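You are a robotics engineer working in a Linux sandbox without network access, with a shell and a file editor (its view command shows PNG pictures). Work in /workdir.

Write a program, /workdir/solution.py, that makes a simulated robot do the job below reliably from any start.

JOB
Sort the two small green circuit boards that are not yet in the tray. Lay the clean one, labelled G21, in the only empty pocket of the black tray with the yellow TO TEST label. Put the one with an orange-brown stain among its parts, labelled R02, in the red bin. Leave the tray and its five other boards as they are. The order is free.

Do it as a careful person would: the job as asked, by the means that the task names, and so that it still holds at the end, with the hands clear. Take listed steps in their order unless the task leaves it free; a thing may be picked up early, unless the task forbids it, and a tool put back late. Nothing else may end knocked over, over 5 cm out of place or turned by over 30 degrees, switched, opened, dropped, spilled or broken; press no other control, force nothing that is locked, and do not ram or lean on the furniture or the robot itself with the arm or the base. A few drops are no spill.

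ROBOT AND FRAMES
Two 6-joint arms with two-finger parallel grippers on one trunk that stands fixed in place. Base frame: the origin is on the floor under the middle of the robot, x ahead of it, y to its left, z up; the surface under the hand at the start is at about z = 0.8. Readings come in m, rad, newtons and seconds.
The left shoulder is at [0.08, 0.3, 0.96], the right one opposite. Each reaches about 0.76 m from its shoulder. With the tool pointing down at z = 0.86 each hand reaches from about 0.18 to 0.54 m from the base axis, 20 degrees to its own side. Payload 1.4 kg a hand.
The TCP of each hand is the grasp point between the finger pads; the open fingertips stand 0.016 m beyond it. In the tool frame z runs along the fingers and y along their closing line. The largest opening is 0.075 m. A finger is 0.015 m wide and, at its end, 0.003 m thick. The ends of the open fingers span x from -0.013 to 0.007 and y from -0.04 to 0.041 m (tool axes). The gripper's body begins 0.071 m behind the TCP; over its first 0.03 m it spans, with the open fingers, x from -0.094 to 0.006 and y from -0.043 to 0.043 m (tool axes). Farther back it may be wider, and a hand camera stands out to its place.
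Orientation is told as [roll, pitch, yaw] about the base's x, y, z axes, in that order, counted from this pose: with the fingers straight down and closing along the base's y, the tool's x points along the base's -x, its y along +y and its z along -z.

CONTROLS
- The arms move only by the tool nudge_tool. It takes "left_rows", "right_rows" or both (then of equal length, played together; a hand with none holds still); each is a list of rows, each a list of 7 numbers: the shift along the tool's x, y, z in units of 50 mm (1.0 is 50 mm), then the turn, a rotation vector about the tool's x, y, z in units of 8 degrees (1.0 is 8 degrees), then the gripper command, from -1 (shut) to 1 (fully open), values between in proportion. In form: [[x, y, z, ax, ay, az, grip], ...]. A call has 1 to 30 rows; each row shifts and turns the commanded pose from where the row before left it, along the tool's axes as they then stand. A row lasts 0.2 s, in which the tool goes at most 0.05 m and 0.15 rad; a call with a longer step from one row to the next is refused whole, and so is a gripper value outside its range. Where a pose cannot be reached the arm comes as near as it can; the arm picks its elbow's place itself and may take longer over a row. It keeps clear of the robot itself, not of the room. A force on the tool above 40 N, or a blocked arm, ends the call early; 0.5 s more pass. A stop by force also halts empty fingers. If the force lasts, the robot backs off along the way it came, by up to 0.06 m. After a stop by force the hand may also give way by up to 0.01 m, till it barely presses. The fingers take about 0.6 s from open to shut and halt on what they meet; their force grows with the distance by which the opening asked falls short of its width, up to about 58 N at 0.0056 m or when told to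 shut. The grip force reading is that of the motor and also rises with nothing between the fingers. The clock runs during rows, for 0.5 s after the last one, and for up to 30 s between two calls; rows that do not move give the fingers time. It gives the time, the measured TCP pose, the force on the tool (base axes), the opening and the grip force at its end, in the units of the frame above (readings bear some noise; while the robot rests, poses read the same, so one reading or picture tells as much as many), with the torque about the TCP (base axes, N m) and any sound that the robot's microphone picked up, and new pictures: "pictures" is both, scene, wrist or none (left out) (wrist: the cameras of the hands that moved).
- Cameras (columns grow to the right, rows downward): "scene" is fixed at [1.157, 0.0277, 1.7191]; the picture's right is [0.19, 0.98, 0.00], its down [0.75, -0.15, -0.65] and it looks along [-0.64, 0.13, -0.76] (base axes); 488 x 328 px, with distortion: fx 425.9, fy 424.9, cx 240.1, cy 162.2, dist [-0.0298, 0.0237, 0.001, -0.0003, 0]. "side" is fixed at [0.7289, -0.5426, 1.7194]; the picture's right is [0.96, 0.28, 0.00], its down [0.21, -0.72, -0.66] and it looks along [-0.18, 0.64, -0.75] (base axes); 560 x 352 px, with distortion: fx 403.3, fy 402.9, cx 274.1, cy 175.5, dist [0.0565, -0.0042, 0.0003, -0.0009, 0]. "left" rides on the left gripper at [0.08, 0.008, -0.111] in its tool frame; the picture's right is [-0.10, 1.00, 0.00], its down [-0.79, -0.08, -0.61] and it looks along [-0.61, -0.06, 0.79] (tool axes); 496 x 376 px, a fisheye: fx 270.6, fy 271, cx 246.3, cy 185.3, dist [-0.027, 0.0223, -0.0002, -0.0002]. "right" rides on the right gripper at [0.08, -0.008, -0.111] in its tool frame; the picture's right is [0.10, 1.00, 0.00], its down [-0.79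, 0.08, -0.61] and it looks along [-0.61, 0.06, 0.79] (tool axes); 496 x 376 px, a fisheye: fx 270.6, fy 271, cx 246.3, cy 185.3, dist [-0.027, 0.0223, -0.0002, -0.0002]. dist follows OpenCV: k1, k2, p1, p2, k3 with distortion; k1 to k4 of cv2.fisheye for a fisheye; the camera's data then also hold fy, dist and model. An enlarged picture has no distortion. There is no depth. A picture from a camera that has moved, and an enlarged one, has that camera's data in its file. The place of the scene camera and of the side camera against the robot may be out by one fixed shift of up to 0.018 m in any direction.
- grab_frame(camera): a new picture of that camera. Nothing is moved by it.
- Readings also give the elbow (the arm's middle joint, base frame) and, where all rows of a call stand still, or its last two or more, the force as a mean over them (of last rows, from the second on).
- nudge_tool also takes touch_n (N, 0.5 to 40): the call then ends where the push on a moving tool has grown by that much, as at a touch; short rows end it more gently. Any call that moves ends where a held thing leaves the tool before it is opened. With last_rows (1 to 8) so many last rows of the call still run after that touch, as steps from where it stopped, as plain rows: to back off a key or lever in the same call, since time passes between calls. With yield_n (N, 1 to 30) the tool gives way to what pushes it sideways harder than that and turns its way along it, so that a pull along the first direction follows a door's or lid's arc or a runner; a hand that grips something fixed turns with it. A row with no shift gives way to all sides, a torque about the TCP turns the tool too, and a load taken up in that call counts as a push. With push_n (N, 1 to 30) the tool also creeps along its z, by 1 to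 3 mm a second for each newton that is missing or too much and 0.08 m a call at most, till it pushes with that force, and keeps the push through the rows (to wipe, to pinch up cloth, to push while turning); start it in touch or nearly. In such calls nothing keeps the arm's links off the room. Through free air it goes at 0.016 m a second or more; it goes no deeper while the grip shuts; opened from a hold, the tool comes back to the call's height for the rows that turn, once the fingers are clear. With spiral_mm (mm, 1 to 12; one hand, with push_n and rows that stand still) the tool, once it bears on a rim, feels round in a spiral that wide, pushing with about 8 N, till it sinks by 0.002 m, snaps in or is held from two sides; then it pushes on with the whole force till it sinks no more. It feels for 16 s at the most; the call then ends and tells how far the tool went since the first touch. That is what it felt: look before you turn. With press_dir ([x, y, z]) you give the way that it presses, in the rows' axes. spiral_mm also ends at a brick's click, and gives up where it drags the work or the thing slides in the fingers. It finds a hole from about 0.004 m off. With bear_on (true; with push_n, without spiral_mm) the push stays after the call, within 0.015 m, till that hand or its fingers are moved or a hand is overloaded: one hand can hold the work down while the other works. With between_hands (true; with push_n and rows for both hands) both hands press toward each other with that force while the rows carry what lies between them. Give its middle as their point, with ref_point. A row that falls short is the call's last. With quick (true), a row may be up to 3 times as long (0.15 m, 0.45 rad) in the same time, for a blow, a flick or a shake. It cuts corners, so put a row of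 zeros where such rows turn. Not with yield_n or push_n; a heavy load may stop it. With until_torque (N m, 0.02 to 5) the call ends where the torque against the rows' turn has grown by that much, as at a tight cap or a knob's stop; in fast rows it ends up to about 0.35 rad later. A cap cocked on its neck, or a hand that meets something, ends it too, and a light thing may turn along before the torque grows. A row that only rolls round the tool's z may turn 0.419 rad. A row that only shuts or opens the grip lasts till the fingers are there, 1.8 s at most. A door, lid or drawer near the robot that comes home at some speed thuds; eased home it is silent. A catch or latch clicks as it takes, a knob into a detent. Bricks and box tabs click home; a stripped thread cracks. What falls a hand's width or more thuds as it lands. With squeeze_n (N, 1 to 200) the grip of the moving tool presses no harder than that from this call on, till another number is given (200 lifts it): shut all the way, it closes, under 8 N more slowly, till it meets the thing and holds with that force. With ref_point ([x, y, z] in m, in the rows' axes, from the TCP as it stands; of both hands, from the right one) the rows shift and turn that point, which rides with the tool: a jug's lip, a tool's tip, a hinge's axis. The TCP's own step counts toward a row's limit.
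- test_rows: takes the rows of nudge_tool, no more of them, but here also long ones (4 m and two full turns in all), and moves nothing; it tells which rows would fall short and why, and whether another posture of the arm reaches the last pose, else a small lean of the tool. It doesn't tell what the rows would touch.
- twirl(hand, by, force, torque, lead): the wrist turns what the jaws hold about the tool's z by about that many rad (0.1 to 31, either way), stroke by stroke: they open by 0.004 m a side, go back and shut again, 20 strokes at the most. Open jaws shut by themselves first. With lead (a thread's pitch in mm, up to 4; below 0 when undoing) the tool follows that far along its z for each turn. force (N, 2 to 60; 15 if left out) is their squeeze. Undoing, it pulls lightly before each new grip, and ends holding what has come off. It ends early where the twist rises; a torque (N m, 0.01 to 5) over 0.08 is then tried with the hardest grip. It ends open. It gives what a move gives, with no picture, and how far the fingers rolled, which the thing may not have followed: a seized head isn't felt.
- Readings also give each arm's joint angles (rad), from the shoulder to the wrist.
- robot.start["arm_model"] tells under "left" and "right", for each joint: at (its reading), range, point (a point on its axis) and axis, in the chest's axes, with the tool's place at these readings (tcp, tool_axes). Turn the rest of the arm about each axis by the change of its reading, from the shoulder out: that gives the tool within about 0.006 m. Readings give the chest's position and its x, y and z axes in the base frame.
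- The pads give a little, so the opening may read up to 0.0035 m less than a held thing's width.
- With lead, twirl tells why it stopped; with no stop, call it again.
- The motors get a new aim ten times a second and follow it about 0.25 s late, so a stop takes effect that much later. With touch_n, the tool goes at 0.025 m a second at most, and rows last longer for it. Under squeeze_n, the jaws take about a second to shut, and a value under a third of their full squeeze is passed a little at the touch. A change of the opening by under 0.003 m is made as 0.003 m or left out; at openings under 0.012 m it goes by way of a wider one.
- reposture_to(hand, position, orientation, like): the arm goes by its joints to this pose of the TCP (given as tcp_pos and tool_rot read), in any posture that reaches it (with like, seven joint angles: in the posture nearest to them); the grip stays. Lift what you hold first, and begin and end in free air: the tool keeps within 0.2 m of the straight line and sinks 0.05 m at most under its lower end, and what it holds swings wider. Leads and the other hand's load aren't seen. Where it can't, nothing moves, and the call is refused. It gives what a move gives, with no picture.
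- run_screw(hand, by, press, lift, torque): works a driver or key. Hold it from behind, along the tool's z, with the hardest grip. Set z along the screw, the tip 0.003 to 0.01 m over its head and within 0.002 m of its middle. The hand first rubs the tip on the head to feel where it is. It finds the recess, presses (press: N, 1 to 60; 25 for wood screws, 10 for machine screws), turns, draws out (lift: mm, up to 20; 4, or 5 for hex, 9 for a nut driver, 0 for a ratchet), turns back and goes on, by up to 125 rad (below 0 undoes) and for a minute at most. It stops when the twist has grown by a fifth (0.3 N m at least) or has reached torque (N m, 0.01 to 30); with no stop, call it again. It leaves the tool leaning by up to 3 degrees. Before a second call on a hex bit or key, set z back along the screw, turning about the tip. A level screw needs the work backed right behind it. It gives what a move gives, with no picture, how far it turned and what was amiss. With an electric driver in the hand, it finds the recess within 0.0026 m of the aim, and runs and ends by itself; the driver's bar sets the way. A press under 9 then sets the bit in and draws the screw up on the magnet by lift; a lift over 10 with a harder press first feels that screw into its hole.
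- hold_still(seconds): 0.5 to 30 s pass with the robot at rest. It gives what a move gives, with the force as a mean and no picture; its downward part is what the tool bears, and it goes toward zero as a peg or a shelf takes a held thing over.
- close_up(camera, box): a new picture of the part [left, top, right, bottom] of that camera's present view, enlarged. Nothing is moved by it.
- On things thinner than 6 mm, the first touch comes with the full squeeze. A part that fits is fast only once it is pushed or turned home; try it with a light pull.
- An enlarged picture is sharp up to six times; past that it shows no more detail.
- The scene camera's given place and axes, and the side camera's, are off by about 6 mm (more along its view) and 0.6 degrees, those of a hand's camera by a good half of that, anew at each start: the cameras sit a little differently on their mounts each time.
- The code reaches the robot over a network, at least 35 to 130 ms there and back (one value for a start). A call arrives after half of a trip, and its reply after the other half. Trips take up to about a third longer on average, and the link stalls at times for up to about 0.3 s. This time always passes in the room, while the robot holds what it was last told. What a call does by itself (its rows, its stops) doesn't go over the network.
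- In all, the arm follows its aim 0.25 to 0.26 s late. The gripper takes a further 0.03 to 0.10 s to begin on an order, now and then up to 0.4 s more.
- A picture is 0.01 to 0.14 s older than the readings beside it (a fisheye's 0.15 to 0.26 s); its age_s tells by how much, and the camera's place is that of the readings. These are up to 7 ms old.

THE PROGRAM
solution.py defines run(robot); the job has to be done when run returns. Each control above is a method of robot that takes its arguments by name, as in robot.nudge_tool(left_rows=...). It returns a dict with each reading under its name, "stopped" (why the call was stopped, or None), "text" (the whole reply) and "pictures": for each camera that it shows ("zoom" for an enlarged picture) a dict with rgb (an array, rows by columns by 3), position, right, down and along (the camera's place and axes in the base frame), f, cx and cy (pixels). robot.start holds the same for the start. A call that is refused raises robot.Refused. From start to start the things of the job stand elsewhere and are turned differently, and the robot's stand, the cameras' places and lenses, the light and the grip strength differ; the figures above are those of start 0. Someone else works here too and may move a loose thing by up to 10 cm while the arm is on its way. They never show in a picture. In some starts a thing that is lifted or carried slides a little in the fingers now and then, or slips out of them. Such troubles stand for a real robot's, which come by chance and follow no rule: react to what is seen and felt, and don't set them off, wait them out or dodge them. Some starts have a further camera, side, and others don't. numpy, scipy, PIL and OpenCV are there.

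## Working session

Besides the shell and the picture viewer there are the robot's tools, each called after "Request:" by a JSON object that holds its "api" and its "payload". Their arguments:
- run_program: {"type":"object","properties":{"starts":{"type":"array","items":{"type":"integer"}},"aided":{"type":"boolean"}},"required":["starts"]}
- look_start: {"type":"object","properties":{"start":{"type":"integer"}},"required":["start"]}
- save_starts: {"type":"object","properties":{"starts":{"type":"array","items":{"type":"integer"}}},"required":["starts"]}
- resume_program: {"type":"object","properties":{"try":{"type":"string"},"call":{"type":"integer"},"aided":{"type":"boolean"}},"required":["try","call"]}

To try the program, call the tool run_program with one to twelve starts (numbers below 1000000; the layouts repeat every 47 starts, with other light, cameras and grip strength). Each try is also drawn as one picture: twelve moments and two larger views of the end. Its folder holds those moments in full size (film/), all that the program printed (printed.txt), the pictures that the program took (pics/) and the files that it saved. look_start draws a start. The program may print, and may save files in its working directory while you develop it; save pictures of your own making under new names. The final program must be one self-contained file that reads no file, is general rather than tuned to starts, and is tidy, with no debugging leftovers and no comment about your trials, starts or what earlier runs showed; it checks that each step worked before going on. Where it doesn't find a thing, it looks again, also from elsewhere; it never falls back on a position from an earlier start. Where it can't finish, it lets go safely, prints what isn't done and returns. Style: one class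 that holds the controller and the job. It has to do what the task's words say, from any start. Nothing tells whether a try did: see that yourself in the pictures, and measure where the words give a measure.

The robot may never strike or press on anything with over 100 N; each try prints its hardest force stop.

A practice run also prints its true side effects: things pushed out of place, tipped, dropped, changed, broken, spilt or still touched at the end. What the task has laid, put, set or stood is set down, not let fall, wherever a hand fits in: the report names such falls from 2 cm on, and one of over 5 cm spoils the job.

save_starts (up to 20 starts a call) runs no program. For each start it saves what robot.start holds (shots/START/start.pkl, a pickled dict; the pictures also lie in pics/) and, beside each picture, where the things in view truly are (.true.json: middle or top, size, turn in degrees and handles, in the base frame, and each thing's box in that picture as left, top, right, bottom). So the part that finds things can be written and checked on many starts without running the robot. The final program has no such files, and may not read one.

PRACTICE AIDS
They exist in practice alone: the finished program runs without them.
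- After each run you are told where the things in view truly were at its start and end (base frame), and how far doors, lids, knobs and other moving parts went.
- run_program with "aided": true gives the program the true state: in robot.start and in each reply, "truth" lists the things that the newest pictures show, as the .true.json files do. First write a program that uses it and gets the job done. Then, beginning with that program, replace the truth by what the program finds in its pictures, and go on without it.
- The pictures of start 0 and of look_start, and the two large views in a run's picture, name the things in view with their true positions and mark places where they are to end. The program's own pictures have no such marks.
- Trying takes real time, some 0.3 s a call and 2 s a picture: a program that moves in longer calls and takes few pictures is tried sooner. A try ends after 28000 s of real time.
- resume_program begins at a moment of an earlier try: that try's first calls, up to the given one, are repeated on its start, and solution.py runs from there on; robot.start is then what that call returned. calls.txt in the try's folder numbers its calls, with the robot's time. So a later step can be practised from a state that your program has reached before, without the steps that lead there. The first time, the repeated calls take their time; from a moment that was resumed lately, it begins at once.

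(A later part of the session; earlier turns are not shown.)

```bash
cd /workdir; wc -l dev/sol.py; sed -n 1,420p dev/sol.py
```

```text
1284 dev/sol.py
"""Sort two loose circuit boards: the stained one into the red bin, the clean one into the tray.

The fixed cameras find things roughly; a hand's camera then guides each grasp, and the left hand's
camera watches the right hand lay the clean board into its pocket.

Lengths are in metres. Poses are 4x4 arrays, and most helpers also take stacks of them. A board's frame
lies in the middle of its top face, with x toward the connector and y toward the speaker.
"""
from collections import namedtuple

import cv2
import numpy as np
from numpy.linalg import inv, norm
from scipy.spatial.transform import Rotation

MM = 1e-3
HANDS = ('left', 'right')
BENCH = 0.8
HOVER = 0.05                    # height from which a hand comes down on its work
SKYLINE = BENCH + 0.14          # nothing within reach stands taller
SQUEEZE = 35
WIDEST = 0.075
LET_GO = 0.012                  # how much the jaws open to let go
BIN_SWING = 0.3                 # swing of the shoulder that takes a hand out of the bin
REGRIP = 3                      # what a further grip costs in a plan
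STAIN = 0.06
JOINT_PLAY = 0.028              # more than a joint's command can reverse before the joint follows
SCAN = np.array([(x, y) for y in (0.3, 0.1, -0.1, -0.3) for x in (0.42, 0.62)])

# The board: outline, black chips (x, y, half sizes, height) and speaker ring (x, y, half sizes).
FOOT = 4.5 * MM
OUTLINE = np.array([[-28, -42], [28, -42], [28, 10], [11, 10], [11, 42], [-28, 42]]) * MM
CHIPS = np.array([[-12, -16, 4, 4, .85], [8, -27, 3, 2.23, .8], [-19, 2, 2.5, 1.95, .85],
                  [20.4, 3.8, 7.2, 5.7, 5.1]]) * MM
RING = np.array([-8.42, 27.03, 17.38, 12.4]) * MM
RING_INSIDE = np.array([-8.43, 27.04, 13.28, 8.29]) * MM
RING_TOP = 4.8 * MM
BOARD_AREA = 0.0042
CORNERS = np.c_[OUTLINE, np.zeros(6)]

# The tray has its boards' axes; its frame lies in the middle of the plane of their top faces.
SEAT = BENCH + 0.0365
PITCH = np.array([0.0739, 0.1035])
CELLS = np.array([[i * PITCH[0], j * PITCH[1], 0] for i in (-1, 0, 1) for j in (-.5, .5)])
TRAY_HALF, TRAY_RIM, TRAY_WALL = np.array([0.1335, 0.129]), 0.028, 0.012

# The bin's frame lies in the middle of its base; the low end is at -y.
BIN_HALF, BIN_TOP, BIN_LIP, BIN_FLOOR = np.array([0.075, 0.1175]), 0.125, 0.068, 0.004

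# The arm: joint ranges, and balls (x, y, z, radius) that enclose a finger and the rest of the hand.
JOINT_LOW = np.array([-2.583, -1.536, 0.035, -1.536, 0.035, -2.059])
JOINT_HIGH = np.array([3.019, 2.059, 3.054, 1.536, 3.107, 2.059])
FINGER = np.array([[0, 1.5, 10, 6], [0, 2, 0, 7], [-11, 2, 0, 7], [-2, 3, -14, 9], [-22, 2, -14, 9],
                   [-4, 6, -31, 12], [-24, 4, -31, 12], [-43, 3, -32, 10], [-6, 12, -53, 14],
                   [-32, 10, -53, 14], [-58, 6, -52, 14], [-81, 4, -58, 14]]) * MM
PALM = np.array([[x, y, -77, 14] for x in (-82, -57, -31, -6) for y in (-34, -11, 11, 34)]
                + [[-44, 0, z, 31] for z in (-108, -135, -165)]
                + [[-82, 0, -96, 18], [82, -7, -118, 19], [82, 7, -118, 19],
                   [52, 0, -125, 11], [30, 0, -131, 11], [5, 0, -137, 11]]) * MM
WRIST = np.array([[-35, 0, 74, 36], [-66, 0, 74, 36], [0, 0, 40, 40], [0, 0, 0, 46]]) * MM
FOREARM = np.array([[-60, 0, 185, 40], [-55, 0, 125, 40], [-45, 0, 65, 45], [0, 0, 0, 55]]) * MM
LOAD = np.array([[x, y, 0, 5] for x in (-24, 0, 24) for y in (-38, -13, 13, 38)]) * MM

Grip = namedtuple('Grip', 'pose width opening cost lean')


# ---------------------------------------------------------------- geometry

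def pose(place=(0, 0, 0), turn=(0, 0, 0)):
    place, turn = np.broadcast_arrays(np.asarray(place, float), np.asarray(turn, float))
    out = np.zeros(place.shape[:-1] + (4, 4))
    out[..., :3, :3] = Rotation.from_rotvec(turn.reshape(-1, 3).copy()).as_matrix().reshape(turn.shape + (3,))
    out[..., :3, 3] = place
    out[..., 3, 3] = 1
    return out


def about(axis, angle):
    return pose(turn=np.multiply.outer(angle, np.eye(3)['xyz'.index(axis)]))


def raised(frame, height):
    return pose((0, 0, height)) @ frame


def moved(frame, step):
    """The frame shifted by step[:3] and turned about its own origin by step[3:], both in the outer axes."""
    out = pose(turn=step[..., 3:]) @ frame
    out[..., :3, 3] = frame[..., :3, 3] + step[..., :3]
    return out


def step_between(start, end):
    turn = Rotation.from_matrix(end[..., :3, :3] @ np.swapaxes(start[..., :3, :3], -1, -2)).as_rotvec()
    return np.concatenate([end[..., :3, 3] - start[..., :3, 3], turn], -1)


def near(first, second, distance, degrees):
    step = step_between(first, second)
    return norm(step[:3]) < distance and norm(step[3:]) < np.radians(degrees)


def placed(frame, points):
    return np.asarray(points) @ np.swapaxes(frame[..., :3, :3], -1, -2) + frame[..., None, :3, 3]


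def heading(frame):
    return np.arctan2(frame[..., 1, 0] - frame[..., 0, 1], frame[..., 0, 0] + frame[..., 1, 1])


def tilt(frame):
    return np.arccos(np.clip(frame[..., 2, 2], -1, 1))


def level(frame, z):
    return pose((*frame[:2, 3], z), (0, 0, heading(frame)))


def rigid_fit(model, seen):
    """The pose that lays the model's points best on the seen ones."""
    turn = Rotation.align_vectors(seen - seen.mean(0), model - model.mean(0))[0]
    return pose(seen.mean(0) - turn.apply(model.mean(0)), turn.as_rotvec())


def box(frame, low, high):
    return frame @ pose(np.add(low, high) / 2), np.subtract(high, low) / 2


def box_distance(points, obstacle):
    frame, half = obstacle
    out = np.abs((points - frame[:3, 3]) @ frame[:3, :3]) - half
    return norm(np.maximum(out, 0), axis=-1) + np.minimum(out.max(-1), 0)


def lack(value, wanted, scale):
    """A cost that grows as the value falls short of what is wanted."""
    return (np.maximum(wanted - value, 0) / scale) ** 2


# ---------------------------------------------------------------- arms

def other(hand):
    return 'left' if hand == 'right' else 'right'


def links(hand, q):
    """The frames of forearm, wrist and tool at the joint angles q."""
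    side = -1 if hand == 'left' else 1
    upper = pose((.06, -.3 * side, .96)) @ about('z', side * q[..., 0]) @ pose((.02, 0, 0)) @ about('y', q[..., 1])
    forearm = upper @ pose((0, 0, .264)) @ about('y', q[..., 2])
    wrist = forearm @ pose((-.06, 0, .245)) @ about('y', q[..., 3])
    tool = (wrist @ pose((0, 0, .074)) @ about('x', side * (q[..., 4] - np.pi / 2))
            @ about('z', side * q[..., 5]) @ pose((.044, 0, .1663)))
    return forearm, wrist, tool


def joints(hand, tool):
    """Joint angles for a tool pose, the reach left to spare, and the least room left in a joint's range."""
    side = -1 if hand == 'left' else 1
    centre = placed(tool, [[-.044, 0, -.1663]])[..., 0, :] - (.06, -.3 * side, .96)
    bearing = np.arctan2(centre[..., 1], centre[..., 0])
    axes = about('z', -bearing) @ tool
    pitch = np.arctan2(axes[..., 0, 2], axes[..., 2, 2]) % (2 * np.pi)
    out = norm(centre[..., :2], axis=-1) - .02 - .074 * np.sin(pitch)
    up = centre[..., 2] - .074 * np.cos(pitch)
    upper, lower, span = .264, np.hypot(.06, .245), np.hypot(out, up)
    bend = np.arccos(np.clip((span ** 2 - upper ** 2 - lower ** 2) / (2 * upper * lower), -1, 0.98))
    shoulder = np.arctan2(out, up) - np.arctan2(lower * np.sin(bend), upper + lower * np.cos(bend))
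    elbow = bend + np.arctan2(.06, .245)
    q = np.stack([side * bearing, shoulder, elbow, pitch - shoulder - elbow,
                  np.pi / 2 - side * np.arcsin(np.clip(axes[..., 1, 2], -1, 1)),
                  side * np.arctan2(axes[..., 1, 0], axes[..., 1, 1])], -1)
    room = np.minimum(q - JOINT_LOW, JOINT_HIGH - q).min(-1)
    return np.clip(q, JOINT_LOW, JOINT_HIGH), upper + lower - span - 0.003, room


def lifted(q, angle):
    """The posture with the whole arm swung up about the shoulder."""
    return q - np.multiply.outer(angle, np.eye(6)[1])


def body(hand, q, gap, load=None):
    """Centres and radii of the balls that enclose the arm; the held board's and the fingers' come last."""
    forearm, wrist, tool = links(hand, q)
    finger = FINGER + (0, gap / 2, 0, 0)
    parts = [(forearm, FOREARM), (wrist, WRIST), (tool, PALM), (tool, finger), (tool, finger * (1, -1, 1, 1))]
    if load is not None:
        parts.append((tool @ load, LOAD))
    return (np.concatenate([placed(frame, balls[:, :3]) for frame, balls in parts], -2),
            np.concatenate([balls[:, 3] for _, balls in parts]))


def finger_shapes(gap):
    """Convex pieces that make up the lower part of both fingers, in the tool frame."""
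    cuts = [(16, -5, 3), (3, -16, 5.5), (-11, -26, 7.6), (-45, -70, 22)]
    rings = [np.array([[6, 0, z], [6, thick, z], [front, 0, z], [front, 3, z]]) * MM for z, front, thick in cuts]
    return [(np.r_[low, high] + (0, gap / 2, 0)) * (1, side, 1) for low, high in zip(rings, rings[1:])
            for side in (-1, 1)]


def grips(point, turns, width, opening, cost):
    """Tool poses in the board's frame that put the lowest edge of the fingertips at the point."""
    return [Grip(pose(np.multiply(point, MM), (0, 0, turn)) @ about('x', np.pi) @ about('y', -lean)
                 @ pose((-np.clip(lean / 0.3, -1, 1) * 5.5 * MM, 0, -16 * MM)),
                 width, opening, cost + (lean / 0.6) ** 2 + lack(0.7, lean, 0.1), lean)
            for turn in turns for lean in np.radians(np.arange(-20, 51, 5))]


SPEAKER_GRIPS = grips((-8.4, 27, 0), (0, np.pi), 0.0245, 0.038, 0.5)
GRIPS = (SPEAKER_GRIPS + grips((0, -3, -4.5), (np.pi / 2, -np.pi / 2), 0.0555, 0.073, 0)
         + grips((0, -32, -4.5), (np.pi / 2, -np.pi / 2), 0.0555, 0.073, 2)
         + grips((-8.5, 28, -4.5), (np.pi / 2, -np.pi / 2), 0.0385, 0.056, 2))
PARKED = {'left': pose((0.25, 0.47, 1.02), (0, 0, 0.7)) @ about('y', np.pi - 0.2),
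          'right': pose((0.25, -0.47, 1.02), (0, 0, -0.7)) @ about('y', np.pi - 0.2)}
WORKSPACE = pose((0.57, 0, BENCH + 0.015)), (0.37, 0.55)


# ---------------------------------------------------------------- pictures

def camera_pose(raw):
    frame = pose(raw['position'])
    frame[:3, :3] = Rotation.from_matrix(np.transpose([raw['right'], raw['down'], raw['along']])).as_matrix()
    return frame


def project(picture, points):
    x, y, z = np.moveaxis((points - picture['pose'][:3, 3]) @ picture['pose'][:3, :3], -1, 0)
    k = picture.get('dist')
    if picture.get('model') == 'fisheye':
        radius = np.hypot(x, y) + 1e-12
        angle = np.arctan2(radius, z)
        scale = angle * np.polyval([*k[::-1], 1], angle ** 2) / radius
        u, v = x * scale, y * scale
    else:
        u, v = x / np.maximum(z, 1e-3), y / np.maximum(z, 1e-3)
        if picture.get('model') == 'radial':
            r2 = np.minimum(u * u + v * v, 1.5)
            scale = np.polyval([k[4], k[1], k[0], 1], r2)
            u, v = (u * scale + 2 * k[2] * u * v + k[3] * (r2 + 2 * u * u),
                    v * scale + k[2] * (r2 + 2 * v * v) + 2 * k[3] * u * v)
    return np.stack([picture['cx'] + picture['f'] * u, picture['cy'] + picture.get('fy', picture['f']) * v], -1)


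def within(picture, pixels, border=0):
    size = np.array(picture['rgb'].shape[1::-1])
    return ((pixels >= border) & (pixels <= size - 1 - border)).all(-1)


def sample(image, pixels, method=cv2.INTER_LINEAR):
    return cv2.remap(image, pixels.astype(np.float32), None, method, borderMode=cv2.BORDER_REPLICATE)


def painted(shape, polygons):
    """A mask of the convex hulls of the given sets of pixels."""
    mask = np.zeros(shape[:2], np.uint8)
    for polygon in polygons:
        cv2.fillConvexPoly(mask, cv2.convexHull(np.round(np.clip(polygon, -2e4, 2e4) * 16).astype(np.int32)), 1, shift=4)
    return mask


def behind_fingers(picture, tool, gap, margin=3):
    """The picture with what the fingers at that tool pose cover marked as hidden."""
    mask = painted(picture['hidden'].shape, [project(picture, placed(tool, shape)) for shape in finger_shapes(gap)])
    return dict(picture, hidden=picture['hidden'] | cv2.dilate(mask, np.ones((2 * margin + 1,) * 2)))


def behind_balls(picture, centres, radii):
    """The picture with what the balls cover marked as hidden."""
    hidden = picture['hidden'].copy()
    sizes = radii * picture['f'] / norm(centres - picture['pose'][:3, 3], axis=1)
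    for pixel, size in zip(project(picture, centres), sizes):
        cv2.circle(hidden, pixel.astype(int).tolist(), int(size) + 2, 1, -1)
    return dict(picture, hidden=hidden)


def plan_view(picture, image, plane, half, cell):
    """The image as it lies on the plane, and which part of that the picture shows."""
    nx, ny = (int(h / cell) for h in half)
    points = placed(plane, np.stack(np.meshgrid(np.arange(-nx, nx + 1), np.arange(-ny, ny + 1), 0), -1)[:, :, 0] * cell)
    pixels = project(picture, points)
    blur = 0.4 * cell * picture['f'] / norm(picture['pose'][:3, 3] - plane[:3, 3])
    if blur > 0.5:
        image = cv2.GaussianBlur(image, (0, 0), blur)
    return sample(image, pixels), within(picture, pixels) & (sample(picture['hidden'], pixels) == 0)


def onto_height(picture, frame, z):
    """The level pose at height z that the camera sees in the same direction as the frame."""
    eye = picture['pose'][:3, 3]
    return pose(eye + (frame[:3, 3] - eye) * (z - eye[2]) / (frame[2, 3] - eye[2]), (0, 0, heading(frame)))


def find_edges(picture, points, outward, along, reach):
    """Near each point the strongest dark-to-light edge: its pixel, its normal and whether it counts."""
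    pixels = project(picture, points)
    normal = (project(picture, points + 1e-4 * along) - pixels)[:, ::-1] * (1, -1)
    normal /= norm(normal, axis=1, keepdims=True)
    normal *= np.sign(((project(picture, points + 1e-4 * outward) - pixels) * normal).sum(1, keepdims=True))
    steps = np.arange(-reach - 2, reach + 2.01, 0.125)
    profile = sample(picture['smooth'], pixels[:, None] + steps[:, None] * normal[:, None], cv2.INTER_CUBIC)
    rise = profile[:, 16:] - profile[:, :-16]
    best, strength = rise.argmax(1), rise.max(1)
    edges = pixels + steps[best + 8][:, None] * normal
    valid = (strength > max(0.5, 0.3 * np.percentile(strength, 80))) & (best > 0) & (best < rise.shape[1] - 1)
    return edges, normal, valid


def refine(misfit, valid, scale, spread, start):
    """Robust least squares for the parameters of misfit, each expected within its spread of zero."""
    x, prior = np.array(start, float), np.diag(1 / np.square(spread))
    for _ in range(5):
        error = misfit(x)
        slope = np.stack([(misfit(x + 1e-5 * unit) - error) / 1e-5 for unit in np.eye(len(x))], 1)
        weight = valid / (2 * scale * (1 + (error / scale) ** 2)) ** 2
        x -= np.linalg.solve(slope.T @ (weight[:, None] * slope) + prior, slope.T @ (weight * error) + prior @ x)
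    return x


def chip_edge(chip):
    along, one = np.linspace(-.6, .6, 5), np.ones(5)
    unit = np.r_[np.c_[one, along], np.c_[-one, along], np.c_[along, one], np.c_[along, -one]]
    return chip[:2] + unit * chip[2:4], np.trunc(unit)


def ring_edge(ring):
    angle = (np.arange(36) + .5) * np.pi / 18
    unit = np.c_[np.cos(angle), np.sin(angle)]
    unit /= norm(unit, 2.9, axis=1, keepdims=True)
    outward = np.sign(unit) * np.abs(unit) ** 1.9 / ring[2:]
    return ring[:2] + unit * ring[2:], outward / norm(outward, axis=1, keepdims=True)


def board_edges():
    """Points on the edges of the black parts, the way to the light side, and the edges' foot and top."""
    inside, outward = ring_edge(RING_INSIDE)
    parts = [(*chip_edge(chip), 0, chip[4]) for chip in CHIPS]
    parts += [(*ring_edge(RING), 0, RING_TOP), (inside, -outward, RING_TOP - 0.3 * MM, RING_TOP)]
    return (np.concatenate([part[0] for part in parts]), np.concatenate([part[1] for part in parts]),
            np.concatenate([[part[2:]] * len(part[0]) for part in parts]))


EDGE_POINTS, EDGE_NORMALS, EDGE_HEIGHTS = board_edges()


def board_pattern(yaw, slant, cell):
    """A plan view of the board's black parts, seen at a slant, and the mask of the board."""
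    half = int(0.054 / cell)
    size, turn = (4 * (2 * half + 1),) * 2, about('z', yaw)[:2, :2]

    def pixels(points, height=0):
        return ((points @ turn.T + slant * height) / cell + half + .5) * 4 - .5

    def shrunk(mask):
        return cv2.resize(mask.astype(np.float32), None, fx=.25, fy=.25, interpolation=cv2.INTER_AREA)

    square = np.array([[1, 1], [1, -1], [-1, -1], [-1, 1]])
    parts = [(chip[:2] + square * chip[2:4], chip[4]) for chip in CHIPS] + [(ring_edge(RING)[0], RING_TOP)]
    black = painted(size, [np.r_[pixels(points), pixels(points, height)] for points, height in parts])
    board = painted(size, [pixels(.96 * OUTLINE[[0, 1, 2, 3]]), pixels(.96 * OUTLINE[[0, 3, 4, 5]])]) | black
    black[painted(size, [pixels(ring_edge(RING_INSIDE)[0], RING_TOP)]) > 0] = 0
    return cv2.GaussianBlur(1 - shrunk(black), (0, 0), .8), (shrunk(board) > .6).astype(np.float32)


def search_boards(picture, plane, half, turn=180, cell=1.5 * MM, count=1):
    """The best matches (score, pose) of the board on the plane, turned by up to so many degrees."""
    rim = int(0.054 / cell)
    view, shown = plan_view(picture, picture['grey'], plane, np.add(half, (rim + .01) * cell), cell)
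    shown = shown.astype(np.float32)
    view = cv2.GaussianBlur(view, (0, 0), .7)
    view = (view - view.mean()) * shown
    eye = (inv(plane) @ picture['pose'])[:3, 3]
    yaws = np.radians(np.linspace(-turn, turn, 2 * int(np.ceil(turn / 9)) + 1))
    scores = []
    for yaw in yaws:
        pattern, mask = board_pattern(yaw, -eye[:2] / eye[2], cell)
        n, v, vv, p, pp, vp = (cv2.matchTemplate(image, kernel * mask, cv2.TM_CCORR) for image, kernel in (
            (shown, 1), (view, 1), (view ** 2, 1), (shown, pattern), (shown, pattern ** 2), (view, pattern)))
        n = np.maximum(n, 1)
        whole = mask.sum() * pattern[mask > 0].var()
        scores.append((vp - v * p / n) / np.sqrt((np.maximum(vv - v * v / n, 0) + mask.sum() / 4)
                                                 * np.maximum(pp - p * p / n, 0.85 * whole)) * (n > mask.sum() / 2))
    scores = np.array(scores)
    best, matches = scores.max(0), []
    for _ in range(count):
        row, column = np.unravel_index(best.argmax(), best.shape)
        place = (np.array([column, row]) - (np.array(best.shape[::-1]) - 1) / 2) * cell
        matches.append((best[row, column], plane @ pose((*place, 0), (0, 0, yaws[scores[:, row, column].argmax()]))))
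        cv2.circle(best, (int(column), int(row)), int(0.035 / cell), 0, -1)
    return matches


def fit_board(picture, guess):
    """The pose that lays the board's edges on the picture's, and the share of them that agree."""
    outward = np.c_[EDGE_NORMALS, np.zeros(len(EDGE_NORMALS))]
    step, board = np.zeros(6), guess
    for reach in np.array([3, 2, 1.2, .8]) * MM:
        eye = (inv(board) @ picture['pose'])[:3, 3]
        facing = ((eye[:2] - EDGE_POINTS) * EDGE_NORMALS).sum(1) > 0
        model = np.c_[EDGE_POINTS, np.where(facing, *EDGE_HEIGHTS.T)]
        scale = picture['f'] / norm(eye)
        edges, normal, valid = find_edges(picture, placed(board, model), outward @ board[:3, :3].T,
                                          np.cross((0, 0, 1), outward) @ board[:3, :3].T, reach * scale)
        pixels = project(picture, placed(board, model))
        shown = within(picture, pixels, 3) & (sample(picture['hidden'], pixels[None])[0] == 0)
        valid &= shown

        def misfit(x):
            return ((project(picture, placed(moved(guess, x), model)) - edges) * normal).sum(1)

        step = refine(misfit, valid, max(reach * scale / 5, .35), (.03, .03, .03, .15, .15, .3), step)
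        board = moved(guess, step)
    agree = valid & (np.abs(misfit(step)) < max(.7, .3 * MM * scale))
    return board, agree.sum() / max(shown.sum(), 0.6 * len(shown))


def find_board(picture, guess, distance, turn):
    """The pose of the board within so far and so many degrees of the guess, or None."""
    board, share = fit_board(picture, search_boards(picture, guess, (distance, distance), turn)[0][1])
    for _ in range(2):
        if 0.2 < share < 0.8:
```

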